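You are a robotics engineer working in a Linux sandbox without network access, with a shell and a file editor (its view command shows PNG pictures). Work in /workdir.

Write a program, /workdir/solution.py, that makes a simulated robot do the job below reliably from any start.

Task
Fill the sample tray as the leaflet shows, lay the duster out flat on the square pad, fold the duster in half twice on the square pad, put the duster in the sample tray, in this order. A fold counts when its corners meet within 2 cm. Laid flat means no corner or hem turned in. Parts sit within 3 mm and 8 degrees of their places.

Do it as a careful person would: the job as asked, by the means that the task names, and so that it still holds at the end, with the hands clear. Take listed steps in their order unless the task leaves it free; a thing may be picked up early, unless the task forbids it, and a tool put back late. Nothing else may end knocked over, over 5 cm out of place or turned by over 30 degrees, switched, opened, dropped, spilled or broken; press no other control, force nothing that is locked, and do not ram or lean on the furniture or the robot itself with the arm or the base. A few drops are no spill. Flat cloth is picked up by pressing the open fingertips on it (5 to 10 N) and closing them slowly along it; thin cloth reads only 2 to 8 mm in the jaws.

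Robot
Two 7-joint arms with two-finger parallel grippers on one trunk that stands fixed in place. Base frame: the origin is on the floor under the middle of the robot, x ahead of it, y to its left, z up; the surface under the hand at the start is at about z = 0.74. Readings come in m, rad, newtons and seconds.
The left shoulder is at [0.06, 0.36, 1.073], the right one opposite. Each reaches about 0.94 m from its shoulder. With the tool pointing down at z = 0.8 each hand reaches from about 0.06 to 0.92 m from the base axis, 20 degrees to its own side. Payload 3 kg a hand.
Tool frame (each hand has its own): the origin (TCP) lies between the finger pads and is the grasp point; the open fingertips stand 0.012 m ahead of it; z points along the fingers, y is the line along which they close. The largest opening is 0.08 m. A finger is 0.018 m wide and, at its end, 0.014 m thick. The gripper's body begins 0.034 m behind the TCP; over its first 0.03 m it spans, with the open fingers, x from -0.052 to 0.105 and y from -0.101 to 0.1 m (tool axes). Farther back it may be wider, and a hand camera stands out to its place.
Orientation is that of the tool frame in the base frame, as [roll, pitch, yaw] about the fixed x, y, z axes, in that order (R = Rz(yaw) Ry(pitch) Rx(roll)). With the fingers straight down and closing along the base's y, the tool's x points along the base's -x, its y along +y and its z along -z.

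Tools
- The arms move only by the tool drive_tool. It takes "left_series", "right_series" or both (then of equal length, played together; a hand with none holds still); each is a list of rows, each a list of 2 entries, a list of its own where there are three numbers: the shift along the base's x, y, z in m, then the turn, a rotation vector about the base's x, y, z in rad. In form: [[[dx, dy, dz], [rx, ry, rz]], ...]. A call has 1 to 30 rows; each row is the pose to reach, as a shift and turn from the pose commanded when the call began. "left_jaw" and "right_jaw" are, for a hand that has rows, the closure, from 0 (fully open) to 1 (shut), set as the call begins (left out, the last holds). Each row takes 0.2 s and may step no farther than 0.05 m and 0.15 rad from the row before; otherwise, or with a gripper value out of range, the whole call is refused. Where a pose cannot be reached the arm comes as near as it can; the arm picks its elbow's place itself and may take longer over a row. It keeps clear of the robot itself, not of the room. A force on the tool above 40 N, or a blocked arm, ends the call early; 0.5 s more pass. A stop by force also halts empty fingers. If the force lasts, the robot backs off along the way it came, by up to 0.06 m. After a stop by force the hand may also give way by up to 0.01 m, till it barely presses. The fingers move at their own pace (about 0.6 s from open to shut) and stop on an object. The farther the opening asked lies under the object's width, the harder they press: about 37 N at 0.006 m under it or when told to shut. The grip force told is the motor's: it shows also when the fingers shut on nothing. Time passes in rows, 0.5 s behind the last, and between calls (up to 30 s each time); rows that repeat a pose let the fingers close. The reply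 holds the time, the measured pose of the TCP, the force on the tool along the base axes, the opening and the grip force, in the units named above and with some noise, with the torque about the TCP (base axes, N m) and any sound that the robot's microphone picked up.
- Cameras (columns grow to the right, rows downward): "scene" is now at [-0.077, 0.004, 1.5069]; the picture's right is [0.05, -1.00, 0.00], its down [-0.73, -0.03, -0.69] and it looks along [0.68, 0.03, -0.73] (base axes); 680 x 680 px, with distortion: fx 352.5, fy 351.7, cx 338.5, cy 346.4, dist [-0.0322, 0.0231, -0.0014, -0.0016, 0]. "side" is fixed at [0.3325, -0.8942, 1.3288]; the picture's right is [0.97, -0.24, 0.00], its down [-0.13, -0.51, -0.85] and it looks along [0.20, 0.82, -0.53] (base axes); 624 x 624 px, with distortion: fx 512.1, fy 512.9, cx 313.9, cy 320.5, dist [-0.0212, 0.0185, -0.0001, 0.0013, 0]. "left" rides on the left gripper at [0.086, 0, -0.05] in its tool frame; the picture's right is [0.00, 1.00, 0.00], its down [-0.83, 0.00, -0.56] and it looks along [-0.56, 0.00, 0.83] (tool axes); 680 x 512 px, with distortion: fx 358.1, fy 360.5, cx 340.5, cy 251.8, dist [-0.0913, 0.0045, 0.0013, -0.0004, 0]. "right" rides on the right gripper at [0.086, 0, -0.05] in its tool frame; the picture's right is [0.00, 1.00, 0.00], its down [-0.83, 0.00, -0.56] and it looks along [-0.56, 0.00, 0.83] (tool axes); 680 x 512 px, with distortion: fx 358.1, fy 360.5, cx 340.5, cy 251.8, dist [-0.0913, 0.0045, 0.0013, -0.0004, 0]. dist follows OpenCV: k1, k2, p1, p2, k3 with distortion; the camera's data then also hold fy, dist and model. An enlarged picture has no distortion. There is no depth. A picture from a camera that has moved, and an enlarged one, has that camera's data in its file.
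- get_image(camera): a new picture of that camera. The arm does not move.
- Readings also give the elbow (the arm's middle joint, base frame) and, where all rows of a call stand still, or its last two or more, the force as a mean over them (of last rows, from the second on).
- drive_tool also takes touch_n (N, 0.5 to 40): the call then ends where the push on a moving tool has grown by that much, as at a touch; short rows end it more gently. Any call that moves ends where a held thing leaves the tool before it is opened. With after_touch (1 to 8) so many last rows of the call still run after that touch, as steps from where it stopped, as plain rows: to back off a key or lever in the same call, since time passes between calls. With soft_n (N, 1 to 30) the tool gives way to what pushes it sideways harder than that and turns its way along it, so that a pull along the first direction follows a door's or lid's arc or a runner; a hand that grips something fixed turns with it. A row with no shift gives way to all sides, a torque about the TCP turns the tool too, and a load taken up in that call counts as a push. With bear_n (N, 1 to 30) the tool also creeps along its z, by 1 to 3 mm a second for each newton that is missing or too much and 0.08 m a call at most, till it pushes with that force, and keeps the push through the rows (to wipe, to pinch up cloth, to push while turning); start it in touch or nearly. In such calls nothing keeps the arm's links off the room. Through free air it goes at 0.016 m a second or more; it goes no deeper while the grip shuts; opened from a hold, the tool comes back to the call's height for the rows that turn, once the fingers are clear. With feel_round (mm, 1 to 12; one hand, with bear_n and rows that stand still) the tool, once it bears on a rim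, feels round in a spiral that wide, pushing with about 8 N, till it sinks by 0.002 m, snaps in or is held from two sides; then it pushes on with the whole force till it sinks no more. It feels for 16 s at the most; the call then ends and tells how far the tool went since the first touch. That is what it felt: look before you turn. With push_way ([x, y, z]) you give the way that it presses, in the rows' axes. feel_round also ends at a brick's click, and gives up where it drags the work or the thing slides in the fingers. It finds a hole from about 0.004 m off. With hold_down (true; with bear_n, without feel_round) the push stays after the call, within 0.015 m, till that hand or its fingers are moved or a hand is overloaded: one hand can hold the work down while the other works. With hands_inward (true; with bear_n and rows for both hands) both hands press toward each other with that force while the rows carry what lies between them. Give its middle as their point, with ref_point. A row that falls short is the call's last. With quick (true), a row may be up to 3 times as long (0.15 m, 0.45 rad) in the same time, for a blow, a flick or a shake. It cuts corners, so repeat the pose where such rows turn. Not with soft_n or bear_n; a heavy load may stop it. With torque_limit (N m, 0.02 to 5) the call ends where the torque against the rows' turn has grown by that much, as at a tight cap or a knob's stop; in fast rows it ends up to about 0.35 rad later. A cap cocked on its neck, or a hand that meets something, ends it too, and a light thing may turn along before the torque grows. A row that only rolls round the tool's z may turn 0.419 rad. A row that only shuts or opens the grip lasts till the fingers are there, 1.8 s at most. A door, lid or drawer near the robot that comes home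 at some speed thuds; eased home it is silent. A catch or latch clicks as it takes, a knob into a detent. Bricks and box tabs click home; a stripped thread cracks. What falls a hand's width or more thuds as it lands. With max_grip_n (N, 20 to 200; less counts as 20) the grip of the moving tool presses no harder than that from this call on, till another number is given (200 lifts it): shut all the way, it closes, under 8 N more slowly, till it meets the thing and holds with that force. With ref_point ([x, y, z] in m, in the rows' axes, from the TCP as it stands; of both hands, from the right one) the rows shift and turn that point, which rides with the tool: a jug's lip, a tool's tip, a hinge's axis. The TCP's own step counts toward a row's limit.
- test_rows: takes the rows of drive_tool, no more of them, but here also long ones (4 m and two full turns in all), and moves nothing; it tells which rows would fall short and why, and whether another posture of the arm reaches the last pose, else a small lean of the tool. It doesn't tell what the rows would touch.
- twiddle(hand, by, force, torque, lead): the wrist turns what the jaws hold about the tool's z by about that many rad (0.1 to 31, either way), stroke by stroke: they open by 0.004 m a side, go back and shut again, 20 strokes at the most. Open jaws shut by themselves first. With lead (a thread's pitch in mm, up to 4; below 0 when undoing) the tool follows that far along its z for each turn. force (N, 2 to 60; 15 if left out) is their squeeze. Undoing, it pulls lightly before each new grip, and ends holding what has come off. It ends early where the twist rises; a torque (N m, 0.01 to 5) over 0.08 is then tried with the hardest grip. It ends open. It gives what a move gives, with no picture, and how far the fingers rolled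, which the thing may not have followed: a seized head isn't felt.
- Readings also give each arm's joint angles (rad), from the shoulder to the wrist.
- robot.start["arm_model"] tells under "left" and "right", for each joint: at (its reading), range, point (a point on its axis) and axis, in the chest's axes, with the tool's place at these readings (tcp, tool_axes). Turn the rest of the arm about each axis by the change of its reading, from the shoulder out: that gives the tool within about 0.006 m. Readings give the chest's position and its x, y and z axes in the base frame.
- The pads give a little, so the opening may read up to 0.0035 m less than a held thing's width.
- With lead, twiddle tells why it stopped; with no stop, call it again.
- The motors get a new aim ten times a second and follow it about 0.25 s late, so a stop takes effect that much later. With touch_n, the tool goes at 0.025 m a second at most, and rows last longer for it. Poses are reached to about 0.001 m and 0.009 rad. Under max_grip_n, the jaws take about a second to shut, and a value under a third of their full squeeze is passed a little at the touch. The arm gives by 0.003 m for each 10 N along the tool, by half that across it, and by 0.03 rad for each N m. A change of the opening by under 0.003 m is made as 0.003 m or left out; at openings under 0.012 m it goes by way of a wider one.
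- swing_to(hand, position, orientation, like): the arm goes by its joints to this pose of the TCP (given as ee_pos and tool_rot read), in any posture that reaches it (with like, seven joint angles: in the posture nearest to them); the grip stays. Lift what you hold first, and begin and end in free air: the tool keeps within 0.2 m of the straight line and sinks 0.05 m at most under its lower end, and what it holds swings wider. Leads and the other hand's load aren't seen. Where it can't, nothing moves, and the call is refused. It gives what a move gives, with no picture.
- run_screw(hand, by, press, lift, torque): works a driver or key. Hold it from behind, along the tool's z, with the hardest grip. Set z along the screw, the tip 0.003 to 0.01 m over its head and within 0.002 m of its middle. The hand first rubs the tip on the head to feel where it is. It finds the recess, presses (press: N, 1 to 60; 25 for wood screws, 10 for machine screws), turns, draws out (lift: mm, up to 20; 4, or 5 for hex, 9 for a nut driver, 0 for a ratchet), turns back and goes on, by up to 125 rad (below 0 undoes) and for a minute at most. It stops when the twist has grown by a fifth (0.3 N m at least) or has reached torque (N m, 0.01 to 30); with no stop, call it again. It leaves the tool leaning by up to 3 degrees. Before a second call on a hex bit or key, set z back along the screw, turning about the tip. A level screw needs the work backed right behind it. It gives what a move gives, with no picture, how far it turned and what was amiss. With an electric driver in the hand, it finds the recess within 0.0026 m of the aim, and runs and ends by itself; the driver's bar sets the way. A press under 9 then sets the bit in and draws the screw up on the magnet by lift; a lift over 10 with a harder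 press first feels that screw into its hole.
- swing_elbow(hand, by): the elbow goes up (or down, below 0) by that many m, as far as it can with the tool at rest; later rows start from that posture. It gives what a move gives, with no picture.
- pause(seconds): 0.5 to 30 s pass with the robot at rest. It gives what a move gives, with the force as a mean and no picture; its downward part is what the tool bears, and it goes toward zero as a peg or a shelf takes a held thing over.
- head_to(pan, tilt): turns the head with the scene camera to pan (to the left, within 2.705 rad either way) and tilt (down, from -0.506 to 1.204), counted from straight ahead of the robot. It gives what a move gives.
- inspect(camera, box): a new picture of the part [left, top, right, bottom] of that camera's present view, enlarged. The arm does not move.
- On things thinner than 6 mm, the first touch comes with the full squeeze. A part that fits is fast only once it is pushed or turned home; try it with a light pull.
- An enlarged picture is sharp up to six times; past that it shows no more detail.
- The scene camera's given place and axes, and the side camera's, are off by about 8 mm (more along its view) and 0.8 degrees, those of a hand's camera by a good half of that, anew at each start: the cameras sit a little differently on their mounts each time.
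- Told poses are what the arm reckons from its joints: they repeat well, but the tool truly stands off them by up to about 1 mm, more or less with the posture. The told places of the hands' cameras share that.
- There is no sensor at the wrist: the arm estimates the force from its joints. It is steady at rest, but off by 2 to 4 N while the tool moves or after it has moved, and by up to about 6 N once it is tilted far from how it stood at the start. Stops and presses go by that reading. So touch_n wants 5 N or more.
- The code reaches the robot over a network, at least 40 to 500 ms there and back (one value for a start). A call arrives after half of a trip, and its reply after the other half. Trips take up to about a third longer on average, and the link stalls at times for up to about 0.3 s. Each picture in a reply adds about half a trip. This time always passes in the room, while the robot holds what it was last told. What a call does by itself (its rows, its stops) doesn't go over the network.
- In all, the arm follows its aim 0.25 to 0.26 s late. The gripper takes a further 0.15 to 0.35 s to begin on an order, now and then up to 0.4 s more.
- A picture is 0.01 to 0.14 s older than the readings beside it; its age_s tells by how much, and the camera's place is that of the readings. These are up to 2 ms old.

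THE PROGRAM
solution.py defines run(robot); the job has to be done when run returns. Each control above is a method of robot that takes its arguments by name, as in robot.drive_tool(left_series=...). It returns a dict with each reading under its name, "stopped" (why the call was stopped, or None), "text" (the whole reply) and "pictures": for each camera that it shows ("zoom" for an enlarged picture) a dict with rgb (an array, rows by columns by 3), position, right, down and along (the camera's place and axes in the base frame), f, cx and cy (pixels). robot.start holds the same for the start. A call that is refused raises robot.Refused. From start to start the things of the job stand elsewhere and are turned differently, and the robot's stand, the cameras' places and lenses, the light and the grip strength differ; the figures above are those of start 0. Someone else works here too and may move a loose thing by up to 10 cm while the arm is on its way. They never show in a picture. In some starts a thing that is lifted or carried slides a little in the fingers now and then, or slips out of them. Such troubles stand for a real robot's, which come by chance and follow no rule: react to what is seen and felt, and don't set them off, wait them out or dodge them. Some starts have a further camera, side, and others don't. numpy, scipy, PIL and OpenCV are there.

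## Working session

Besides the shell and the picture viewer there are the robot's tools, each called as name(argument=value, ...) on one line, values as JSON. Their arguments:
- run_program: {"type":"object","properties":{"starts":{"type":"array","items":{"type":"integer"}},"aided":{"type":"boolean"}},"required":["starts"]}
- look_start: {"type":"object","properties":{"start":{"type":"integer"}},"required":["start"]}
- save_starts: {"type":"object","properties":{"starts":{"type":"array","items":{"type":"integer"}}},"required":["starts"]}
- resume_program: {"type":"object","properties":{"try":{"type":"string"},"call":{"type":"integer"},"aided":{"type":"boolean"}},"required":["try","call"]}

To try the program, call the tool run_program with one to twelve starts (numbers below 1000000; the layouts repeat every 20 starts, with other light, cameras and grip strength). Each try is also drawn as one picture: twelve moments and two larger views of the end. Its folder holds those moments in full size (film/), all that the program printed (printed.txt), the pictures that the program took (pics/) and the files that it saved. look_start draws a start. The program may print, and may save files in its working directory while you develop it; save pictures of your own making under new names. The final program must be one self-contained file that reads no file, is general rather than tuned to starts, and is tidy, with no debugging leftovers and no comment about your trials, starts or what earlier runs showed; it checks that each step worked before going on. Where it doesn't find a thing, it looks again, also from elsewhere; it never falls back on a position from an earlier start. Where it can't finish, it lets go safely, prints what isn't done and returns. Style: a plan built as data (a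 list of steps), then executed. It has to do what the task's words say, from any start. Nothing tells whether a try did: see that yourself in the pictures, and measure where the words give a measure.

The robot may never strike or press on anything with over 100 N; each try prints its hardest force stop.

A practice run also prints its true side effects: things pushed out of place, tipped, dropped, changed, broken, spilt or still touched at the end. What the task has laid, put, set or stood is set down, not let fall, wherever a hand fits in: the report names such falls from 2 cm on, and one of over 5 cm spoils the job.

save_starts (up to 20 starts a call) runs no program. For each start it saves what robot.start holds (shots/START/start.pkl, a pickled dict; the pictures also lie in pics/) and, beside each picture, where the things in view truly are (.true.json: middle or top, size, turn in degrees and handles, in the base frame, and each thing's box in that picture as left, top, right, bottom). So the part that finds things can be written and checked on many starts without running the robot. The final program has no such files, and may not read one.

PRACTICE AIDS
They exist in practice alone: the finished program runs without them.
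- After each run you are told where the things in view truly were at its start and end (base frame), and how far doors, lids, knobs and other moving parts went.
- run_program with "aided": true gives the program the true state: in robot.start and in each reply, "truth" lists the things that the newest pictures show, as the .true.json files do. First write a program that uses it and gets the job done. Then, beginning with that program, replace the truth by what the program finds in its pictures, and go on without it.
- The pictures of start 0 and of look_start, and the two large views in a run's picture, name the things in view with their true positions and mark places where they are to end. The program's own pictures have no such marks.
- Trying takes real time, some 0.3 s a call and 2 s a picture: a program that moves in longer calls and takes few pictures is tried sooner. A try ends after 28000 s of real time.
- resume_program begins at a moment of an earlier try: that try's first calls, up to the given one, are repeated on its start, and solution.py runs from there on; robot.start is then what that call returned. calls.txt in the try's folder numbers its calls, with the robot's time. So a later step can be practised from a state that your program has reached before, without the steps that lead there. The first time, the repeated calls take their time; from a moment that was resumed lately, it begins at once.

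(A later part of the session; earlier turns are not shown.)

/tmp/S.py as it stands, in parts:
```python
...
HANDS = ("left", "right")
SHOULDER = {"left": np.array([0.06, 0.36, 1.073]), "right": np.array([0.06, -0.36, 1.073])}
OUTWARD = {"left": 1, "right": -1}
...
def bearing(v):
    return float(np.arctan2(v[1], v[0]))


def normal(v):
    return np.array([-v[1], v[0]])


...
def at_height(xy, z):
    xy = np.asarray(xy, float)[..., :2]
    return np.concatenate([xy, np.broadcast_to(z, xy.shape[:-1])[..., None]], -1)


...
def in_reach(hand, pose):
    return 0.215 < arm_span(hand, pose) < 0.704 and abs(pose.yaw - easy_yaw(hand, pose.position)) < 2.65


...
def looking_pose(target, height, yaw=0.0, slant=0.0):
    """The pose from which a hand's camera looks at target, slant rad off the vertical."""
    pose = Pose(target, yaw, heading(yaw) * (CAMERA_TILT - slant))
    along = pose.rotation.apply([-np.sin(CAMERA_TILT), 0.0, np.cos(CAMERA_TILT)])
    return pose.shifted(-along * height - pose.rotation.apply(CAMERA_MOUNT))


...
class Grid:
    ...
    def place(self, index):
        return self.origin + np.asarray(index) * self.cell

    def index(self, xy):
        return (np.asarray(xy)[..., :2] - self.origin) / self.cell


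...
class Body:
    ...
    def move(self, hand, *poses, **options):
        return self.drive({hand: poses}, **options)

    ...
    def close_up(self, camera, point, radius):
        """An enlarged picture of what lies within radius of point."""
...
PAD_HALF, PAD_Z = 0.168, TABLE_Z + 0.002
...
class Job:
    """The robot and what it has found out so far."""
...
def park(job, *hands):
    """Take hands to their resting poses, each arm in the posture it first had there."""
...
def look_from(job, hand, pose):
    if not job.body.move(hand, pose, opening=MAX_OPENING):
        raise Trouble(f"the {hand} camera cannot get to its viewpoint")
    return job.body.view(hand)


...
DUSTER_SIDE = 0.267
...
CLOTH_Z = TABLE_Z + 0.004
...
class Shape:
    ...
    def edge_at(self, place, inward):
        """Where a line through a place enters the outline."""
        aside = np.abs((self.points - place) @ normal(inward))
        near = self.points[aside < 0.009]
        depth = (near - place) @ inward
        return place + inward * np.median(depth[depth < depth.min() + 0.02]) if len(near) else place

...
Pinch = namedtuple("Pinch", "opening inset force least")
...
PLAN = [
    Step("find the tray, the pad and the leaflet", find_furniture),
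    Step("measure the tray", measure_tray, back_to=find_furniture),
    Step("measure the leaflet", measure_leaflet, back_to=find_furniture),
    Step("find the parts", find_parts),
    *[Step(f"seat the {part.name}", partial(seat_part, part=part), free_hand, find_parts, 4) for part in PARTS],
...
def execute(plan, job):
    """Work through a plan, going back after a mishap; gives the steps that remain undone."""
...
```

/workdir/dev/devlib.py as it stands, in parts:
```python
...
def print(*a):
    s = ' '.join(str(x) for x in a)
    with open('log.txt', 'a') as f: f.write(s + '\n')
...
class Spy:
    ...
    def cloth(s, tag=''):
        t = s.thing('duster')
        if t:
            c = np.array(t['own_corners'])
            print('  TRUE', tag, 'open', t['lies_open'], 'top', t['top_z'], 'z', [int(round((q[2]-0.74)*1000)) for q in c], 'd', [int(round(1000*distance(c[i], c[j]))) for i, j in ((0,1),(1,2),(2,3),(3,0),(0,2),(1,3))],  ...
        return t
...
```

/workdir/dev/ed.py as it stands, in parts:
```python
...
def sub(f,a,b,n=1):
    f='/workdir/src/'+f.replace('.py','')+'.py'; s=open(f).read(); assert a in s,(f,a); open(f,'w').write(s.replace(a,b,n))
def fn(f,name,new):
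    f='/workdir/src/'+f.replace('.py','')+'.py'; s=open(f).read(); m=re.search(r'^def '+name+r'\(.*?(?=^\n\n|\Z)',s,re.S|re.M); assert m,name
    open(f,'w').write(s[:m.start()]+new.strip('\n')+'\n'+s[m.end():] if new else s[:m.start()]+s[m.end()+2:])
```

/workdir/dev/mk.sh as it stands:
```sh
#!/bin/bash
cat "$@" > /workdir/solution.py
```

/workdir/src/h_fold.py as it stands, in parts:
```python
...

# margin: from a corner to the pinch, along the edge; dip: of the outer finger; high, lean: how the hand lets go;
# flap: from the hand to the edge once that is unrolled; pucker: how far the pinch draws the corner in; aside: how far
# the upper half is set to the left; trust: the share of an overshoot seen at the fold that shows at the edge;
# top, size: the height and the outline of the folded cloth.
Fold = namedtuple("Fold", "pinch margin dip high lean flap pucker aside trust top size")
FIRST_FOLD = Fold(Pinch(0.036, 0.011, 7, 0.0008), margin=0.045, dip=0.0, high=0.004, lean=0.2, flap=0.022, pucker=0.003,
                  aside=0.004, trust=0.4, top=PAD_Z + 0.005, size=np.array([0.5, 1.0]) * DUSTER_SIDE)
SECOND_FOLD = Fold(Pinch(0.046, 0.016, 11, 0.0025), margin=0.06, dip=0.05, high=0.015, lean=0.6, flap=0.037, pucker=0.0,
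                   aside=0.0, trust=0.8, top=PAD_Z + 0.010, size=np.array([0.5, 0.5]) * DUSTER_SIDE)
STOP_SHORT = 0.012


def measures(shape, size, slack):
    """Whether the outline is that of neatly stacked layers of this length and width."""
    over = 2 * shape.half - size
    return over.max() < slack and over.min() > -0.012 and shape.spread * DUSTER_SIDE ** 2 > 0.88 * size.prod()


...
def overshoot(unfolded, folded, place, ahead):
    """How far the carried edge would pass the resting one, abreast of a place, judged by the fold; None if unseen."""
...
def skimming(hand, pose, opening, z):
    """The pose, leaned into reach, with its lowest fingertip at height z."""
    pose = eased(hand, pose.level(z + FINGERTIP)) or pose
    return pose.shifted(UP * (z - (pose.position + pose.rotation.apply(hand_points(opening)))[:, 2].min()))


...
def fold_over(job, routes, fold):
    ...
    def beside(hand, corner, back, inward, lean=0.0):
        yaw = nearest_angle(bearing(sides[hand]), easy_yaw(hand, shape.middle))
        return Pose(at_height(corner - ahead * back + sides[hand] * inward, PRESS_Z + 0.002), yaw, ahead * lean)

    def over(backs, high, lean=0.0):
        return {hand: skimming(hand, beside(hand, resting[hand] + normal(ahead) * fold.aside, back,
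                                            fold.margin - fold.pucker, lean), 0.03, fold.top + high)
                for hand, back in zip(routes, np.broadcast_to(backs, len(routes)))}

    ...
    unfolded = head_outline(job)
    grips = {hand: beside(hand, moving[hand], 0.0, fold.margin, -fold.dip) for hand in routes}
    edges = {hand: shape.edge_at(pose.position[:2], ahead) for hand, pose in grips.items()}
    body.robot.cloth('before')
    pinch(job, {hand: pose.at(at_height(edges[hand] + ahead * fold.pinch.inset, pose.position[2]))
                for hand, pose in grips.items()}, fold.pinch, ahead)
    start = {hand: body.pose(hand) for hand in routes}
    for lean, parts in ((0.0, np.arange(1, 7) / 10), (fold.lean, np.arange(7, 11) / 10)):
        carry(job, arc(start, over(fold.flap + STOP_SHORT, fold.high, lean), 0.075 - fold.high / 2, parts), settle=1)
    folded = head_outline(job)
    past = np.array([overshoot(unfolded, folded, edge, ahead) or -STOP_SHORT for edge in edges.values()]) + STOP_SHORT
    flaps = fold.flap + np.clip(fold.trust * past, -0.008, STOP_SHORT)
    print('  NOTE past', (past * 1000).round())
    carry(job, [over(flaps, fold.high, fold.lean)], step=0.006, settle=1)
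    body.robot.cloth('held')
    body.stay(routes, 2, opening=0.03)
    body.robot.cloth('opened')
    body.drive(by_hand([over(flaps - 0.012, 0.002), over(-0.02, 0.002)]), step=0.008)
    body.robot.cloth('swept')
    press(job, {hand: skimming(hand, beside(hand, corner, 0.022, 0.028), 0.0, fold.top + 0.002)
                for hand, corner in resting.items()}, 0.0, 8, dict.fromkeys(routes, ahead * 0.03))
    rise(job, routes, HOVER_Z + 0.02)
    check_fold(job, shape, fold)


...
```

```bash
cd /workdir/dev; cp -r ../src src_0915; cat > /tmp/p.py <<'E'
from ed import *
s=open('../src/h_fold.py').read()
a=s.index('# margin:'); b=s.index('def measures')
s=s[:a]+'''# margin: from a corner to the pinch, along the edge; dip: of the outer finger; high, lean: how the hand lets go;
# rake: its lean as it sweeps the edge out; pause: how far short of the resting edge it stops for a look; sag: how far
# the fold then lies back; aims: where each hand lets go as a rule, back from the resting edge and in from its corner;
# top, size: the height and the outline of the folded cloth.
Fold = namedtuple("Fold", "pinch margin dip high lean rake pause sag aims top size")
FIRST_FOLD = Fold(Pinch(0.036, 0.011, 7, 0.0008), margin=0.045, dip=0.0, high=0.004, lean=0.2, rake=-0.15,
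                  pause=0.034, sag=0.0, aims={"right": (0.017, 0.046), "left": (0.019, 0.038)},
                  top=PAD_Z + 0.005, size=np.array([0.5, 1.0]) * DUSTER_SIDE)
SECOND_FOLD = Fold(Pinch(0.046, 0.016, 11, 0.0025), margin=0.06, dip=0.05, high=0.015, lean=0.6, rake=0.0,
                   pause=0.049, sag=0.004, aims={"left": (0.034, 0.06)},
                   top=PAD_Z + 0.010, size=np.array([0.5, 0.5]) * DUSTER_SIDE)


'''+s[b:]
open('../src/h_fold.py','w').write(s)
fn('h_fold','overshoot','''def extra_flap(unfolded, folded, place, ahead, fold):
    """How much more cloth than usual a hand holds beyond its pinch, judged by where the fold lies abreast of a place."""
    if unfolded is None or folded is None:
        return 0.0
    first, last = (unfolded.edge_at(place, way) @ ahead for way in (ahead, -ahead))
    extra = 2 * folded.edge_at(place, ahead) @ ahead - first - last + fold.sag
    print('  NOTE extra', round(extra * 1000), round((last - first) * 1000))
    return 1.25 * extra if abs(last - first - DUSTER_SIDE) < 0.02 and 0 < extra < 0.06 else 0.0
''')
sub('h_fold','''        return {hand: skimming(hand, beside(hand, resting[hand] + normal(ahead) * fold.aside, back,
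                                            fold.margin - fold.pucker, lean), 0.03, fold.top + high)
''','''        return {hand: skimming(hand, beside(hand, resting[hand], back, fold.aims[hand][1], lean), 0.03, fold.top + high)
''')
sub('h_fold','over(fold.flap + STOP_SHORT, fold.high, lean)','over(fold.pause, fold.high, lean)')
sub('h_fold','''    past = np.array([overshoot(unfolded, folded, edge, ahead) or -STOP_SHORT for edge in edges.values()]) + STOP_SHORT
    flaps = fold.flap + np.clip(fold.trust * past, -0.008, STOP_SHORT)
    print('  NOTE past', (past * 1000).round())
''','''    flaps = np.minimum([fold.aims[hand][0] + extra_flap(unfolded, folded, edge, ahead, fold)
                        for hand, edge in edges.items()], fold.pause)
    print('  NOTE past', (flaps * 1000).round())
''')
sub('h_fold','[over(flaps - 0.012, 0.002), over(-0.02, 0.002)]','[over(flaps - 0.012, 0.002, fold.rake), over(-0.02, 0.002, fold.rake)]')
E
PYTHONPATH=. python /tmp/p.py; cat ed.py; grep -n "def hand_points" -A14 ../src/*.py; sed -n 62,105p ../src/h_fold.py
```

```text
import re
def sub(f,a,b,n=1):
    f='/workdir/src/'+f.replace('.py','')+'.py'; s=open(f).read(); assert a in s,(f,a); open(f,'w').write(s.replace(a,b,n))
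def fn(f,name,new):
    f='/workdir/src/'+f.replace('.py','')+'.py'; s=open(f).read(); m=re.search(r'^def '+name+r'\(.*?(?=^\n\n|\Z)',s,re.S|re.M); assert m,name
    open(f,'w').write(s[:m.start()]+new.strip('\n')+'\n'+s[m.end():] if new else s[:m.start()]+s[m.end()+2:])
../src/e_parts.py:165:def hand_points(opening):
../src/e_parts.py-166-    """Points on the fingers and on the gripper's body, in the tool's frame."""
../src/e_parts.py-167-    fingers = [(x, side * (opening / 2 + share * thick), z)
../src/e_parts.py-168-               for z, thick in ((0.012, 0.014), (0.0, 0.014), (-0.008, 0.016), (-0.02, 0.021))
../src/e_parts.py-169-               for x in (-0.009, 0.0, 0.009) for side in (-1, 1) for share in (0, 1)]
../src/e_parts.py-170-    body = product(np.linspace(-0.052, 0.035, 5), np.linspace(-0.1, 0.1, 11), (-0.034, -0.07, -0.11))
../src/e_parts.py-171-    camera = product((0.06, 0.085, 0.105), (-0.022, 0.0, 0.022), (-0.034, -0.07))
../src/e_parts.py-172-    return np.array([*fingers, *body, *camera])
../src/e_parts.py-173-
../src/e_parts.py-174-
../src/e_parts.py-175-def clearance(job, pose, opening, handled):
../src/e_parts.py-176-    """The least gap between the hand and the table, the tray, the leaflet and the parts it does not handle."""
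../src/e_parts.py-177-    points = pose.position + pose.rotation.apply(hand_points(opening))
../src/e_parts.py-178-    z = points[:, 2]
../src/e_parts.py-179-    standing = [(place, part.kind, floor_at(job, place)) for part, place in job.loose.items() if part != handled]
    body, shape = job.body, job.duster
    moving, resting = ({hand: shape.tips[route[end]].place for hand, route in routes.items()} for end in (0, 1))
    ahead = unit(sum(resting[hand] - moving[hand] for hand in routes))
    sides = {hand: normal(ahead) * np.sign(normal(ahead) @ (shape.middle - moving[hand])) for hand in routes}

    def beside(hand, corner, back, inward, lean=0.0):
        yaw = nearest_angle(bearing(sides[hand]), easy_yaw(hand, shape.middle))
        return Pose(at_height(corner - ahead * back + sides[hand] * inward, PRESS_Z + 0.002), yaw, ahead * lean)

    def over(backs, high, lean=0.0):
        return {hand: skimming(hand, beside(hand, resting[hand], back, fold.aims[hand][1], lean), 0.03, fold.top + high)
                for hand, back in zip(routes, np.broadcast_to(backs, len(routes)))}

    park(job, *HANDS)
    body.call("head_to", pan=0.0, tilt=0.87)
    body.view("scene")
    unfolded = head_outline(job)
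    grips = {hand: beside(hand, moving[hand], 0.0, fold.margin, -fold.dip) for hand in routes}
    edges = {hand: shape.edge_at(pose.position[:2], ahead) for hand, pose in grips.items()}
    body.robot.cloth('before')
    pinch(job, {hand: pose.at(at_height(edges[hand] + ahead * fold.pinch.inset, pose.position[2]))
                for hand, pose in grips.items()}, fold.pinch, ahead)
    start = {hand: body.pose(hand) for hand in routes}
    for lean, parts in ((0.0, np.arange(1, 7) / 10), (fold.lean, np.arange(7, 11) / 10)):
        carry(job, arc(start, over(fold.pause, fold.high, lean), 0.075 - fold.high / 2, parts), settle=1)
    folded = head_outline(job)
    flaps = np.minimum([fold.aims[hand][0] + extra_flap(unfolded, folded, edge, ahead, fold)
                        for hand, edge in edges.items()], fold.pause)
    print('  NOTE past', (flaps * 1000).round())
    carry(job, [over(flaps, fold.high, fold.lean)], step=0.006, settle=1)
    body.robot.cloth('held')
    body.stay(routes, 2, opening=0.03)
    body.robot.cloth('opened')
    body.drive(by_hand([over(flaps - 0.012, 0.002, fold.rake), over(-0.02, 0.002, fold.rake)]), step=0.008)
    body.robot.cloth('swept')
    press(job, {hand: skimming(hand, beside(hand, corner, 0.022, 0.028), 0.0, fold.top + 0.002)
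                for hand, corner in resting.items()}, 0.0, 8, dict.fromkeys(routes, ahead * 0.03))
    rise(job, routes, HOVER_Z + 0.02)
    check_fold(job, shape, fold)


def check_fold(job, unfolded, fold):
    """The lower half stays put, so an upper half that stands out beyond it or a fold out of place shows in the outline."""
    shape = look_at_duster(job, job.pad[:2])
```

```bash
cd /workdir/dev; cat > e19.py <<'E'
strict=check_fold
def check_fold(job,unfolded,fold):
    try: strict(job,unfolded,fold)
    except Trouble:
        print('  NOTE strict says no')
        if abs(2*job.duster.half-fold.size).max()>.03: raise
def look_down_on(job,place):
    for hand,other in (HANDS,HANDS[::-1]):
        pose=looking_pose(at_height(place,CLOTH_Z),0.3,bearing(place-SHOULDER[hand][:2])-OUTWARD[hand]*2.2)
        if in_reach(hand,pose): break
    park(job,other); look_from(job,hand,pose) if not hasattr(job,'seen_'+hand) else job.body.move(hand,pose)
    setattr(job,'seen_'+hand,1)
    job.body.close_up(hand,at_height(place,CLOTH_Z),0.06); print('  ZOOM',job.body.robot.n,hand)
def hooked(step):
    def act(job):
        try: step.action(job)
        finally:
            if step.action is measure_pad: print('frames',job.tray,job.pad,job.leaflet,job.body.camera_error)
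        for i in {fold_once:(2,1),fold_twice:(2,),settle:(2,)}.get(step.action,()):
            look_down_on(job,job.duster.tips[i].place+job.duster.tips[i].inward*0.015)
    return act
@dev
def run(robot):
    global CAP; CAP=2100
    job=Job(robot); acts={s.action:hooked(s) for s in PLAN}
    plan=[s._replace(action=acts[s.action],back_to=acts.get(s.back_to)) for s in PLAN]
    plan=[s for s in plan if 'seat' not in s.name and 'parts' not in s.name and 'filled' not in s.name]
    undone=execute(plan,job); print('NOTE undone',[s.name for s in undone]); park(job,*HANDS)
E
cd ..; dev/mk.sh src/*.py dev/devlib.py dev/e19.py; python -c "import solution"
```

```text
(no output)
```

run_program(starts=[140,142,143,144,146,147,149,151,153,155,157,158], aided=true)

```text
start 140: the program ran to its end; ended at 410 s after 181 calls; force stops 0; side effects: none; picture: runs/069_start140/film.png
truly, at the start (base frame, m): gold sample reflector middle [0.425, -0.36, 0.754], turned -36.0 degrees; white sample reflector middle [0.524, -0.363, 0.754], turned -171.0 degrees; silver sample reflector middle [0.629, -0.297, 0.754], turned -92.0 degrees; brown sample reflector middle [0.779, -0.44, 0.754], turned -75.0 degrees; black sample reflector middle [0.79, -0.361, 0.754], turned -107.0 degrees; blue sample lens middle [0.816, -0.209, 0.751], turned 6.0 degrees; pink sample lens middle [0.667, -0.404, 0.751], turned 147.0 degrees; red sample lens middle [0.707, -0.334, 0.751], turned 170.0 degrees; purple sample lens middle [0.43, -0.474, 0.751], turned 30.0 degrees; yellow sample lens middle [0.508, -0.426, 0.751], turned 78.0 degrees; green sample lens middle [0.795, -0.297, 0.751], turned 84.0 degrees; duster middle [0.693, 0.518, 0.754], its own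 corners [[0.639, 0.593, 0.741], [0.629, 0.509, 0.741], [0.766, 0.445, 0.742], [0.812, 0.573, 0.741]], 36% lying open; square pad top [0.6, 0.225, 0.742], turned -90.0 degrees; sample tray top [0.667, -0.11, 0.745], turned -90.0 degrees; sample tray middle [0.6, -0.11, 0.754], turned -90.0 degrees
truly, at the end (base frame, m): gold sample reflector middle [0.425, -0.36, 0.754], turned -36.0 degrees; white sample reflector middle [0.524, -0.363, 0.754], turned -171.0 degrees; silver sample reflector middle [0.629, -0.297, 0.754], turned -92.0 degrees; brown sample reflector middle [0.779, -0.44, 0.754], turned -75.0 degrees; black sample reflector middle [0.79, -0.361, 0.754], turned -107.0 degrees; blue sample lens middle [0.816, -0.209, 0.751], turned 6.0 degrees; pink sample lens middle [0.667, -0.404, 0.751], turned 147.0 degrees; red sample lens middle [0.707, -0.334, 0.751], turned 170.0 degrees; purple sample lens middle [0.43, -0.474, 0.751], turned 30.0 degrees; yellow sample lens middle [0.508, -0.426, 0.751], turned 78.0 degrees; green sample lens middle [0.795, -0.297, 0.751], turned 84.0 degrees; duster middle [0.661, -0.125, 0.75], its own corners [[0.676, -0.052, 0.754], [0.697, -0.047, 0.753], [0.697, -0.034, 0.746], [0.711, -0.043, 0.748]], 26% lying open; square pad top [0.6, 0.225, 0.742], turned -90.0 degrees; sample tray top [0.667, -0.11, 0.745], turned -90.0 degrees

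start 142: the program ran to its end; ended at 644 s after 350 calls; force stops 1, the hardest at 40 N; side effects: none; picture: runs/069_start142/film.png
truly, at the start (base frame, m): gold sample reflector middle [0.539, -0.476, 0.754], turned -6.0 degrees; white sample reflector middle [0.646, -0.527, 0.754], turned 93.0 degrees; silver sample reflector middle [0.682, -0.46, 0.754], turned 156.0 degrees; brown sample reflector middle [0.566, -0.406, 0.754], turned 7.0 degrees; black sample reflector middle [0.762, -0.51, 0.754], turned 175.0 degrees; blue sample lens middle [0.435, -0.469, 0.751], turned 5.0 degrees; pink sample lens middle [0.504, -0.555, 0.751], turned -31.0 degrees; red sample lens middle [0.651, -0.597, 0.751], turned 165.0 degrees; purple sample lens middle [0.754, -0.396, 0.751], turned -12.0 degrees; yellow sample lens middle [0.442, -0.559, 0.751], turned 164.0 degrees; green sample lens middle [0.702, -0.572, 0.751], turned 26.0 degrees; duster middle [0.624, 0.401, 0.755], its own corners [[0.551, 0.478, 0.741], [0.566, 0.385, 0.741], [0.704, 0.328, 0.742], [0.696, 0.498, 0.741]], 36% lying open; square pad top [0.55, 0.125, 0.742], turned -90.0 degrees; sample tray top [0.617, -0.21, 0.745], turned -90.0 degrees; sample tray middle [0.55, -0.21, 0.754], turned -90.0 degrees
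truly, at the end (base frame, m): gold sample reflector middle [0.539, -0.476, 0.754], turned -6.0 degrees; white sample reflector middle [0.646, -0.527, 0.754], turned 93.0 degrees; silver sample reflector middle [0.682, -0.46, 0.754], turned 156.0 degrees; brown sample reflector middle [0.566, -0.406, 0.754], turned 7.0 degrees; black sample reflector middle [0.762, -0.51, 0.754], turned 175.0 degrees; blue sample lens middle [0.435, -0.469, 0.751], turned 5.0 degrees; pink sample lens middle [0.504, -0.555, 0.751], turned -31.0 degrees; red sample lens middle [0.651, -0.597, 0.751], turned 165.0 degrees; purple sample lens middle [0.754, -0.396, 0.751], turned -12.0 degrees; yellow sample lens middle [0.442, -0.559, 0.751], turned 164.0 degrees; green sample lens middle [0.702, -0.572, 0.751], turned 26.0 degrees; duster middle [0.614, -0.232, 0.751], its own corners [[0.658, -0.15, 0.762], [0.648, -0.16, 0.757], [0.653, -0.153, 0.746], [0.659, -0.153, 0.75]], 25% lying open; square pad top [0.55, 0.125, 0.742], turned -90.0 degrees; sample tray top [0.617, -0.21, 0.745], turned -90.0 degrees; folded blue t-shirt middle [0.598, 0.773, 0.769], turned -89.0 degrees; strap box middle [0.35, 0.855, 0.751], turned -95.0 degrees

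start 143: the program ran to its end; ended at 811 s after 382 calls; force stops 0; side effects: none; picture: runs/069_start143/film.png
truly, at the start (base frame, m): gold sample reflector middle [0.486, -0.447, 0.754], turned -140.0 degrees; white sample reflector middle [0.514, -0.619, 0.754], turned 155.0 degrees; silver sample reflector middle [0.61, -0.456, 0.754], turned 102.0 degrees; brown sample reflector middle [0.707, -0.509, 0.754], turned -25.0 degrees; black sample reflector middle [0.908, -0.576, 0.754], turned -153.0 degrees; blue sample lens middle [0.523, -0.508, 0.751], turned -23.0 degrees; pink sample lens middle [0.554, -0.45, 0.751], turned -90.0 degrees; red sample lens middle [0.431, -0.515, 0.751], turned -137.0 degrees; purple sample lens middle [0.615, -0.526, 0.751], turned -101.0 degrees; yellow sample lens middle [0.789, -0.503, 0.751], turned 169.0 degrees; green sample lens middle [0.634, -0.589, 0.751], turned 126.0 degrees; duster middle [0.604, 0.394, 0.754], its own corners [[0.561, 0.469, 0.741], [0.535, 0.389, 0.741], [0.667, 0.304, 0.741], [0.645, 0.385, 0.759]], 34% lying open; square pad top [0.6, 0.075, 0.742], turned -90.0 degrees; sample tray top [0.667, -0.26, 0.745], turned -90.0 degrees; sample tray middle [0.6, -0.26, 0.754], turned -90.0 degrees
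truly, at the end (base frame, m): gold sample reflector middle [0.486, -0.447, 0.754], turned -140.0 degrees; white sample reflector middle [0.514, -0.619, 0.754], turned 155.0 degrees; silver sample reflector middle [0.61, -0.456, 0.754], turned 102.0 degrees; brown sample reflector middle [0.707, -0.509, 0.754], turned -25.0 degrees; black sample reflector middle [0.908, -0.576, 0.754], turned -153.0 degrees; blue sample lens middle [0.523, -0.508, 0.751], turned -23.0 degrees; pink sample lens middle [0.554, -0.45, 0.751], turned -90.0 degrees; red sample lens middle [0.431, -0.515, 0.751], turned -137.0 degrees; purple sample lens middle [0.615, -0.526, 0.751], turned -101.0 degrees; yellow sample lens middle [0.789, -0.503, 0.751], turned 169.0 degrees; green sample lens middle [0.634, -0.589, 0.751], turned 126.0 degrees; duster middle [0.667, -0.277, 0.751], its own corners [[0.701, -0.198, 0.752], [0.702, -0.197, 0.757], [0.71, -0.201, 0.763], [0.706, -0.194, 0.746]], 24% lying open; square pad top [0.6, 0.075, 0.742], turned -90.0 degrees; sample tray top [0.667, -0.26, 0.745], turned -90.0 degrees; strap box middle [0.4, 0.805, 0.751], turned -95.0 degrees; folded blue t-shirt middle [0.648, 0.723, 0.769], turned -89.0 degrees

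start 144: the program ran to its end; ended at 684 s after 362 calls; force stops 0; side effects: none; picture: runs/069_start144/film.png
truly, at the start (base frame, m): gold sample reflector middle [0.468, -0.597, 0.754], turned 18.0 degrees; white sample reflector middle [0.519, -0.444, 0.754], turned 56.0 degrees; silver sample reflector middle [0.601, -0.529, 0.754], turned -172.0 degrees; brown sample reflector middle [0.811, -0.596, 0.754], turned -89.0 degrees; black sample reflector middle [0.678, -0.451, 0.754], turned 96.0 degrees; blue sample lens middle [0.601, -0.454, 0.751], turned -30.0 degrees; pink sample lens middle [0.587, -0.636, 0.751], turned -44.0 degrees; red sample lens middle [0.666, -0.517, 0.751], turned -114.0 degrees; purple sample lens middle [0.804, -0.455, 0.751], turned -56.0 degrees; yellow sample lens middle [0.758, -0.506, 0.751], turned -74.0 degrees; green sample lens middle [0.744, -0.442, 0.751], turned 13.0 degrees; duster middle [0.691, 0.379, 0.756], its own corners [[0.671, 0.45, 0.741], [0.63, 0.378, 0.741], [0.721, 0.273, 0.741], [0.817, 0.391, 0.741]], 30% lying open; square pad top [0.6, 0.075, 0.742], turned -90.0 degrees; sample tray top [0.667, -0.26, 0.745], turned -90.0 degrees; sample tray middle [0.6, -0.26, 0.754], turned -90.0 degrees
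truly, at the end (base frame, m): gold sample reflector middle [0.468, -0.597, 0.754], turned 18.0 degrees; white sample reflector middle [0.519, -0.444, 0.754], turned 56.0 degrees; silver sample reflector middle [0.601, -0.529, 0.754], turned -172.0 degrees; brown sample reflector middle [0.811, -0.596, 0.754], turned -89.0 degrees; black sample reflector middle [0.678, -0.451, 0.754], turned 96.0 degrees; blue sample lens middle [0.601, -0.454, 0.751], turned -30.0 degrees; pink sample lens middle [0.587, -0.636, 0.751], turned -44.0 degrees; red sample lens middle [0.666, -0.517, 0.751], turned -114.0 degrees; purple sample lens middle [0.804, -0.455, 0.751], turned -56.0 degrees; yellow sample lens middle [0.758, -0.506, 0.751], turned -74.0 degrees; green sample lens middle [0.744, -0.442, 0.751], turned 13.0 degrees; duster middle [0.674, -0.284, 0.751], its own corners [[0.713, -0.201, 0.753], [0.724, -0.218, 0.757], [0.731, -0.22, 0.756], [0.709, -0.213, 0.753]], 27% lying open; square pad top [0.6, 0.075, 0.742], turned -90.0 degrees; sample tray top [0.667, -0.26, 0.745], turned -90.0 degrees; strap box middle [0.4, 0.805, 0.751], turned -95.0 degrees; folded blue t-shirt middle [0.648, 0.723, 0.769], turned -89.0 degrees

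start 146: the program ran to its end; ended at 536 s after 247 calls; force stops 3, the hardest at 40 N; side effects: none; picture: runs/069_start146/film.png
truly, at the start (base frame, m): gold sample reflector middle [0.518, -0.546, 0.754], turned -168.0 degrees; white sample reflector middle [0.451, -0.338, 0.754], turned -7.0 degrees; silver sample reflector middle [0.53, -0.448, 0.754], turned 41.0 degrees; brown sample reflector middle [0.664, -0.529, 0.754], turned 33.0 degrees; black sample reflector middle [0.694, -0.379, 0.754], turned -6.0 degrees; blue sample lens middle [0.427, -0.431, 0.751], turned -57.0 degrees; pink sample lens middle [0.532, -0.363, 0.751], turned -107.0 degrees; red sample lens middle [0.339, -0.449, 0.751], turned -4.0 degrees; purple sample lens middle [0.354, -0.385, 0.751], turned 97.0 degrees; yellow sample lens middle [0.389, -0.337, 0.751], turned -97.0 degrees; green sample lens middle [0.606, -0.384, 0.751], turned 66.0 degrees; duster middle [0.594, 0.476, 0.753], its own corners [[0.541, 0.539, 0.741], [0.518, 0.456, 0.742], [0.674, 0.396, 0.741], [0.636, 0.492, 0.748]], 39% lying open; square pad top [0.5, 0.175, 0.742], turned -90.0 degrees; sample tray top [0.567, -0.16, 0.745], turned -90.0 degrees; sample tray middle [0.5, -0.16, 0.754], turned -90.0 degrees; sample tray leaflet middle [0.856, -0.18, 0.873], turned -86.0 degrees
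truly, at the end (base frame, m): gold sample reflector middle [0.518, -0.546, 0.754], turned -168.0 degrees; white sample reflector middle [0.451, -0.338, 0.754], turned -7.0 degrees; silver sample reflector middle [0.53, -0.448, 0.754], turned 41.0 degrees; brown sample reflector middle [0.664, -0.529, 0.754], turned 33.0 degrees; black sample reflector middle [0.694, -0.379, 0.754], turned -6.0 degrees; blue sample lens middle [0.427, -0.431, 0.751], turned -57.0 degrees; pink sample lens middle [0.532, -0.363, 0.751], turned -107.0 degrees; red sample lens middle [0.339, -0.449, 0.751], turned -4.0 degrees; purple sample lens middle [0.354, -0.385, 0.751], turned 97.0 degrees; yellow sample lens middle [0.389, -0.337, 0.751], turned -97.0 degrees; green sample lens middle [0.606, -0.384, 0.751], turned 66.0 degrees; duster middle [0.573, -0.186, 0.751], its own corners [[0.618, -0.109, 0.753], [0.628, -0.118, 0.751], [0.626, -0.116, 0.748], [0.628, -0.115, 0.756]], 25% lying open; square pad top [0.5, 0.175, 0.742], turned -90.0 degrees; sample tray top [0.567, -0.16, 0.745], turned -90.0 degrees; folded blue t-shirt middle [0.548, 0.823, 0.769], turned -89.0 degrees; folded blue t-shirt middle [0.555, 0.826, 0.749], turned -91.0 degrees

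start 147: the program ran to its end; ended at 857 s after 438 calls; force stops 0; side effects: st cloth is still touched; picture: runs/069_start147/film.png
truly, at the start (base frame, m): gold sample reflector middle [0.659, -0.483, 0.754], turned -38.0 degrees; white sample reflector middle [0.581, -0.412, 0.754], turned -178.0 degrees; silver sample reflector middle [0.67, -0.411, 0.754], turned 2.0 degrees; brown sample reflector middle [0.752, -0.504, 0.754], turned -116.0 degrees; black sample reflector middle [0.772, -0.576, 0.754], turned 33.0 degrees; blue sample lens middle [0.861, -0.372, 0.751], turned -32.0 degrees; pink sample lens middle [0.536, -0.612, 0.751], turned 116.0 degrees; red sample lens middle [0.488, -0.448, 0.751], turned 12.0 degrees; purple sample lens middle [0.726, -0.4, 0.751], turned 127.0 degrees; yellow sample lens middle [0.526, -0.539, 0.751], turned 51.0 degrees; green sample lens middle [0.822, -0.47, 0.751], turned -4.0 degrees; duster middle [0.685, 0.425, 0.755], its own corners [[0.637, 0.495, 0.741], [0.615, 0.421, 0.741], [0.773, 0.329, 0.741], [0.798, 0.502, 0.742]], 45% lying open; square pad top [0.65, 0.125, 0.742], turned -90.0 degrees; sample tray top [0.717, -0.21, 0.745], turned -90.0 degrees; sample tray middle [0.65, -0.21, 0.754], turned -90.0 degrees
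truly, at the end (base frame, m): gold sample reflector middle [0.659, -0.483, 0.754], turned -38.0 degrees; white sample reflector middle [0.581, -0.412, 0.754], turned -178.0 degrees; silver sample reflector middle [0.67, -0.411, 0.754], turned 2.0 degrees; brown sample reflector middle [0.752, -0.504, 0.754], turned -116.0 degrees; black sample reflector middle [0.772, -0.576, 0.754], turned 33.0 degrees; blue sample lens middle [0.861, -0.372, 0.751], turned -32.0 degrees; pink sample lens middle [0.536, -0.612, 0.751], turned 116.0 degrees; red sample lens middle [0.488, -0.448, 0.751], turned 12.0 degrees; purple sample lens middle [0.726, -0.4, 0.751], turned 127.0 degrees; yellow sample lens middle [0.526, -0.539, 0.751], turned 51.0 degrees; green sample lens middle [0.822, -0.47, 0.751], turned -4.0 degrees; duster middle [0.634, 0.193, 0.744], its own corners [[0.5, 0.323, 0.745], [0.509, 0.067, 0.747], [0.764, 0.061, 0.745], [0.765, 0.32, 0.741]], 97% lying open; square pad top [0.65, 0.125, 0.742], turned -90.0 degrees; sample tray top [0.717, -0.21, 0.745], turned -90.0 degrees; sample tray middle [0.65, -0.21, 0.754], turned -90.0 degrees
EXC ^^^^^^^^^^^^^^
  File "solution.py", line 216, in call
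    reply = getattr(self.robot, control)(**arguments)
  File "solution.py", line 1963, in g
    if time.time()-_T0>CAP: raise SystemError('real time cap')
                            ^^^^^^^^^^^^^^^^^^^^^^^^^^^^^^^^^^
SystemError: real time cap

start 149: the program ran to its end; ended at 891 s after 482 calls; force stops 0; side effects: none; picture: runs/069_start149/film.png
truly, at the start (base frame, m): gold sample reflector middle [0.403, -0.516, 0.754], turned 93.0 degrees; white sample reflector middle [0.588, -0.691, 0.754], turned 176.0 degrees; silver sample reflector middle [0.64, -0.62, 0.754], turned -170.0 degrees; brown sample reflector middle [0.352, -0.6, 0.754], turned -20.0 degrees; black sample reflector middle [0.592, -0.52, 0.754], turned -40.0 degrees; blue sample lens middle [0.444, -0.597, 0.751], turned -105.0 degrees; pink sample lens middle [0.464, -0.529, 0.751], turned -118.0 degrees; red sample lens middle [0.425, -0.712, 0.751], turned 39.0 degrees; purple sample lens middle [0.662, -0.501, 0.751], turned 139.0 degrees; yellow sample lens middle [0.525, -0.718, 0.751], turned -156.0 degrees; green sample lens middle [0.677, -0.557, 0.751], turned 18.0 degrees; duster middle [0.541, 0.327, 0.756], its own corners [[0.516, 0.395, 0.741], [0.475, 0.328, 0.742], [0.597, 0.248, 0.741], [0.651, 0.41, 0.745]], 37% lying open; square pad top [0.5, 0.025, 0.742], turned -90.0 degrees; sample tray top [0.567, -0.31, 0.745], turned -90.0 degrees
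truly, at the end (base frame, m): gold sample reflector middle [0.403, -0.516, 0.754], turned 93.0 degrees; white sample reflector middle [0.588, -0.691, 0.754], turned 176.0 degrees; silver sample reflector middle [0.64, -0.62, 0.754], turned -170.0 degrees; brown sample reflector middle [0.352, -0.6, 0.754], turned -20.0 degrees; black sample reflector middle [0.592, -0.52, 0.754], turned -40.0 degrees; blue sample lens middle [0.444, -0.597, 0.751], turned -105.0 degrees; pink sample lens middle [0.464, -0.529, 0.751], turned -118.0 degrees; red sample lens middle [0.425, -0.712, 0.751], turned 39.0 degrees; purple sample lens middle [0.662, -0.501, 0.751], turned 139.0 degrees; yellow sample lens middle [0.525, -0.718, 0.751], turned -156.0 degrees; green sample lens middle [0.677, -0.557, 0.751], turned 18.0 degrees; duster middle [0.566, -0.337, 0.751], its own corners [[0.607, -0.259, 0.747], [0.605, -0.272, 0.76], [0.611, -0.259, 0.754], [0.622, -0.258, 0.753]], 26% lying open; square pad top [0.5, 0.025, 0.742], turned -90.0 degrees; sample tray top [0.567, -0.31, 0.745], turned -90.0 degrees; folded blue t-shirt middle [0.548, 0.673, 0.769], turned -89.0 degrees; strap box middle [0.3, 0.755, 0.751], turned -95.0 degrees

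start 151: the program ran to its end; ended at 617 s after 308 calls; force stops 0; side effects: none; picture: runs/069_start151/film.png
truly, at the start (base frame, m): gold sample reflector middle [0.49, -0.545, 0.754], turned 99.0 degrees; white sample reflector middle [0.678, -0.72, 0.754], turned 157.0 degrees; silver sample reflector middle [0.561, -0.74, 0.754], turned 34.0 degrees; brown sample reflector middle [0.769, -0.7, 0.754], turned -94.0 degrees; black sample reflector middle [0.641, -0.634, 0.754], turned -49.0 degrees; blue sample lens middle [0.528, -0.605, 0.751], turned 145.0 degrees; pink sample lens middle [0.433, -0.588, 0.751], turned 96.0 degrees; red sample lens middle [0.449, -0.643, 0.751], turned 15.0 degrees; purple sample lens middle [0.622, -0.568, 0.751], turned 154.0 degrees; yellow sample lens middle [0.7, -0.64, 0.751], turned -108.0 degrees; green sample lens middle [0.455, -0.699, 0.751], turned -101.0 degrees; duster middle [0.574, 0.249, 0.753], its own corners [[0.523, 0.324, 0.741], [0.504, 0.244, 0.741], [0.651, 0.176, 0.741], [0.681, 0.311, 0.741]], 39% lying open; square pad top [0.6, -0.025, 0.742], turned -90.0 degrees; sample tray top [0.667, -0.36, 0.745], turned -90.0 degrees
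truly, at the end (base frame, m): gold sample reflector middle [0.49, -0.545, 0.754], turned 99.0 degrees; white sample reflector middle [0.678, -0.72, 0.754], turned 157.0 degrees; silver sample reflector middle [0.561, -0.74, 0.754], turned 34.0 degrees; brown sample reflector middle [0.769, -0.7, 0.754], turned -94.0 degrees; black sample reflector middle [0.641, -0.634, 0.754], turned -49.0 degrees; blue sample lens middle [0.528, -0.605, 0.751], turned 145.0 degrees; pink sample lens middle [0.433, -0.588, 0.751], turned 96.0 degrees; red sample lens middle [0.449, -0.643, 0.751], turned 15.0 degrees; purple sample lens middle [0.622, -0.568, 0.751], turned 154.0 degrees; yellow sample lens middle [0.7, -0.64, 0.751], turned -108.0 degrees; green sample lens middle [0.455, -0.699, 0.751], turned -101.0 degrees; duster middle [0.694, -0.364, 0.751], its own corners [[0.743, -0.292, 0.756], [0.728, -0.297, 0.754], [0.75, -0.29, 0.746], [0.743, -0.287, 0.767]], 26% lying open; square pad top [0.6, -0.025, 0.742], turned -90.0 degrees; sample tray top [0.667, -0.36, 0.745], turned -90.0 degrees; strap box middle [0.4, 0.705, 0.751], turned -95.0 degrees; red tub middle [0.4, 0.792, 0.758], turned -90.0 degrees

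start 153: the program ran to its end; ended at 383 s after 190 calls; force stops 0; side effects: none; picture: runs/069_start153/film.png
truly, at the start (base frame, m): gold sample reflector middle [0.465, -0.304, 0.754], turned 103.0 degrees; white sample reflector middle [0.679, -0.359, 0.754], turned -10.0 degrees; silver sample reflector middle [0.539, -0.424, 0.754], turned -81.0 degrees; brown sample reflector middle [0.734, -0.429, 0.754], turned 148.0 degrees; black sample reflector middle [0.632, -0.454, 0.754], turned 172.0 degrees; blue sample lens middle [0.423, -0.377, 0.751], turned 22.0 degrees; pink sample lens middle [0.527, -0.485, 0.751], turned 3.0 degrees; red sample lens middle [0.43, -0.483, 0.751], turned -92.0 degrees; purple sample lens middle [0.815, -0.26, 0.751], turned 72.0 degrees; yellow sample lens middle [0.745, -0.353, 0.751], turned -120.0 degrees; green sample lens middle [0.537, -0.306, 0.751], turned -25.0 degrees; duster middle [0.65, 0.514, 0.756], its own corners [[0.545, 0.549, 0.741], [0.579, 0.503, 0.741], [0.739, 0.455, 0.741], [0.69, 0.639, 0.741]], 40% lying open; square pad top [0.6, 0.225, 0.742], turned -90.0 degrees; sample tray top [0.667, -0.11, 0.745], turned -90.0 degrees; sample tray middle [0.6, -0.11, 0.754], turned -90.0 degrees
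truly, at the end (base frame, m): gold sample reflector middle [0.465, -0.304, 0.754], turned 103.0 degrees; white sample reflector middle [0.679, -0.359, 0.754], turned -10.0 degrees; silver sample reflector middle [0.539, -0.424, 0.754], turned -81.0 degrees; brown sample reflector middle [0.734, -0.429, 0.754], turned 148.0 degrees; black sample reflector middle [0.632, -0.454, 0.754], turned 172.0 degrees; blue sample lens middle [0.423, -0.377, 0.751], turned 22.0 degrees; pink sample lens middle [0.527, -0.485, 0.751], turned 3.0 degrees; red sample lens middle [0.43, -0.483, 0.751], turned -92.0 degrees; purple sample lens middle [0.815, -0.26, 0.751], turned 72.0 degrees; yellow sample lens middle [0.745, -0.353, 0.751], turned -120.0 degrees; green sample lens middle [0.537, -0.306, 0.751], turned -25.0 degrees; duster middle [0.674, -0.13, 0.75], its own corners [[0.721, -0.058, 0.763], [0.725, -0.05, 0.753], [0.72, -0.059, 0.747], [0.727, -0.061, 0.748]], 26% lying open; square pad top [0.6, 0.225, 0.742], turned -90.0 degrees; sample tray top [0.667, -0.11, 0.745], turned -90.0 degrees

start 155: the program ran to its end; ended at 457 s after 261 calls; force stops 1, the hardest at 40 N; side effects: none; picture: runs/069_start155/film.png
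truly, at the start (base frame, m): gold sample reflector middle [0.305, -0.511, 0.754], turned -112.0 degrees; white sample reflector middle [0.658, -0.481, 0.754], turned 69.0 degrees; silver sample reflector middle [0.303, -0.367, 0.754], turned -156.0 degrees; brown sample reflector middle [0.47, -0.423, 0.754], turned 136.0 degrees; black sample reflector middle [0.552, -0.384, 0.754], turned -141.0 degrees; blue sample lens middle [0.471, -0.504, 0.751], turned 141.0 degrees; pink sample lens middle [0.666, -0.418, 0.751], turned -154.0 degrees; red sample lens middle [0.387, -0.392, 0.751], turned 149.0 degrees; purple sample lens middle [0.446, -0.332, 0.751], turned 2.0 degrees; yellow sample lens middle [0.296, -0.426, 0.751], turned -89.0 degrees; green sample lens middle [0.539, -0.485, 0.751], turned 77.0 degrees; duster middle [0.515, 0.45, 0.754], its own corners [[0.459, 0.516, 0.741], [0.453, 0.433, 0.741], [0.586, 0.379, 0.742], [0.603, 0.548, 0.741]], 40% lying open; square pad top [0.45, 0.175, 0.742], turned -90.0 degrees; sample tray top [0.516, -0.16, 0.745], turned -90.0 degrees; sample tray leaflet middle [0.8, -0.211, 0.873], turned -90.0 degrees; sample tray middle [0.45, -0.16, 0.754], turned -90.0 degrees
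truly, at the end (base frame, m): gold sample reflector middle [0.305, -0.511, 0.754], turned -112.0 degrees; white sample reflector middle [0.658, -0.481, 0.754], turned 69.0 degrees; silver sample reflector middle [0.303, -0.367, 0.754], turned -156.0 degrees; brown sample reflector middle [0.47, -0.423, 0.754], turned 136.0 degrees; black sample reflector middle [0.552, -0.384, 0.754], turned -141.0 degrees; blue sample lens middle [0.471, -0.504, 0.751], turned 141.0 degrees; pink sample lens middle [0.666, -0.418, 0.751], turned -154.0 degrees; red sample lens middle [0.387, -0.392, 0.751], turned 149.0 degrees; purple sample lens middle [0.446, -0.332, 0.751], turned 2.0 degrees; yellow sample lens middle [0.296, -0.426, 0.751], turned -89.0 degrees; green sample lens middle [0.539, -0.485, 0.751], turned 77.0 degrees; duster middle [0.514, -0.177, 0.749], its own corners [[0.559, -0.094, 0.751], [0.548, -0.1, 0.755], [0.545, -0.098, 0.756], [0.555, -0.097, 0.76]], 26% lying open; square pad top [0.45, 0.175, 0.742], turned -90.0 degrees; sample tray top [0.517, -0.16, 0.745], turned -90.0 degrees; folded blue t-shirt middle [0.499, 0.823, 0.769], turned -89.0 degrees; folded blue t-shirt middle [0.506, 0.826, 0.749], turned -91.0 degrees

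start 157: the program ran to its end; ended at 655 s after 333 calls; force stops 1, the hardest at 40 N; side effects: none; picture: runs/069_start157/film.png
truly, at the start (base frame, m): gold sample reflector middle [0.554, -0.485, 0.754], turned -42.0 degrees; white sample reflector middle [0.438, -0.549, 0.754], turned 140.0 degrees; silver sample reflector middle [0.664, -0.494, 0.754], turned 148.0 degrees; brown sample reflector middle [0.568, -0.356, 0.754], turned -128.0 degrees; black sample reflector middle [0.479, -0.437, 0.754], turned -28.0 degrees; blue sample lens middle [0.64, -0.408, 0.751], turned -105.0 degrees; pink sample lens middle [0.413, -0.421, 0.751], turned 152.0 degrees; red sample lens middle [0.728, -0.428, 0.751], turned -11.0 degrees; purple sample lens middle [0.836, -0.42, 0.751], turned 28.0 degrees; yellow sample lens middle [0.727, -0.378, 0.751], turned 78.0 degrees; green sample lens middle [0.674, -0.337, 0.751], turned 156.0 degrees; duster middle [0.593, 0.453, 0.756], its own corners [[0.508, 0.518, 0.741], [0.534, 0.448, 0.742], [0.67, 0.359, 0.741], [0.666, 0.563, 0.741]], 36% lying open; square pad top [0.55, 0.175, 0.742], turned -90.0 degrees; sample tray top [0.617, -0.16, 0.745], turned -90.0 degrees; sample tray middle [0.55, -0.16, 0.754], turned -90.0 degrees
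truly, at the end (base frame, m): gold sample reflector middle [0.554, -0.485, 0.754], turned -42.0 degrees; white sample reflector middle [0.438, -0.549, 0.754], turned 140.0 degrees; silver sample reflector middle [0.664, -0.494, 0.754], turned 148.0 degrees; brown sample reflector middle [0.568, -0.356, 0.754], turned -128.0 degrees; black sample reflector middle [0.479, -0.437, 0.754], turned -28.0 degrees; blue sample lens middle [0.64, -0.408, 0.751], turned -105.0 degrees; pink sample lens middle [0.413, -0.421, 0.751], turned 152.0 degrees; red sample lens middle [0.728, -0.428, 0.751], turned -11.0 degrees; purple sample lens middle [0.836, -0.42, 0.751], turned 28.0 degrees; yellow sample lens middle [0.727, -0.378, 0.751], turned 78.0 degrees; green sample lens middle [0.674, -0.337, 0.751], turned 156.0 degrees; duster middle [0.611, -0.174, 0.75], its own corners [[0.647, -0.093, 0.756], [0.65, -0.104, 0.755], [0.653, -0.091, 0.746], [0.652, -0.095, 0.755]], 25% lying open; square pad top [0.55, 0.175, 0.742], turned -90.0 degrees; sample tray top [0.617, -0.16, 0.745], turned -90.0 degrees; folded blue t-shirt middle [0.598, 0.823, 0.769], turned -89.0 degrees; strap box middle [0.35, 0.905, 0.751], turned -95.0 degrees

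start 158: the program ran to its end; ended at 648 s after 307 calls; force stops 0; side effects: none; picture: runs/069_start158/film.png
truly, at the start (base frame, m): gold sample reflector middle [0.439, -0.37, 0.754], turned -171.0 degrees; white sample reflector middle [0.654, -0.461, 0.754], turned -2.0 degrees; silver sample reflector middle [0.748, -0.429, 0.754], turned 0.0 degrees; brown sample reflector middle [0.442, -0.453, 0.754], turned -119.0 degrees; black sample reflector middle [0.84, -0.474, 0.754], turned 156.0 degrees; blue sample lens middle [0.703, -0.335, 0.751], turned -85.0 degrees; pink sample lens middle [0.446, -0.524, 0.751], turned 167.0 degrees; red sample lens middle [0.695, -0.402, 0.751], turned -179.0 degrees; purple sample lens middle [0.585, -0.501, 0.751], turned -89.0 degrees; yellow sample lens middle [0.623, -0.348, 0.751], turned 114.0 degrees; green sample lens middle [0.761, -0.48, 0.751], turned 8.0 degrees; duster middle [0.562, 0.469, 0.754], its own corners [[0.496, 0.54, 0.741], [0.491, 0.46, 0.741], [0.647, 0.393, 0.742], [0.666, 0.535, 0.742]], 40% lying open; square pad top [0.6, 0.175, 0.742], turned -90.0 degrees; sample tray top [0.666, -0.16, 0.745], turned -90.0 degrees; sample tray middle [0.6, -0.16, 0.754], turned -90.0 degrees
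truly, at the end (base frame, m): gold sample reflector middle [0.439, -0.37, 0.754], turned -171.0 degrees; white sample reflector middle [0.654, -0.461, 0.754], turned -2.0 degrees; silver sample reflector middle [0.748, -0.429, 0.754], turned 0.0 degrees; brown sample reflector middle [0.442, -0.453, 0.754], turned -119.0 degrees; black sample reflector middle [0.84, -0.474, 0.754], turned 156.0 degrees; blue sample lens middle [0.703, -0.335, 0.751], turned -85.0 degrees; pink sample lens middle [0.446, -0.524, 0.751], turned 167.0 degrees; red sample lens middle [0.695, -0.402, 0.751], turned -179.0 degrees; purple sample lens middle [0.585, -0.501, 0.751], turned -89.0 degrees; yellow sample lens middle [0.623, -0.348, 0.751], turned 114.0 degrees; green sample lens middle [0.761, -0.48, 0.751], turned 8.0 degrees; duster middle [0.669, -0.185, 0.751], its own corners [[0.72, -0.108, 0.753], [0.715, -0.11, 0.755], [0.719, -0.111, 0.749], [0.705, -0.108, 0.748]], 24% lying open; square pad top [0.6, 0.175, 0.742], turned -90.0 degrees; sample tray top [0.667, -0.16, 0.745], turned -90.0 degrees; strap box middle [0.4, 0.905, 0.751], turned -95.0 degrees; folded blue t-shirt middle [0.649, 0.823, 0.769], turned -89.0 degrees
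```

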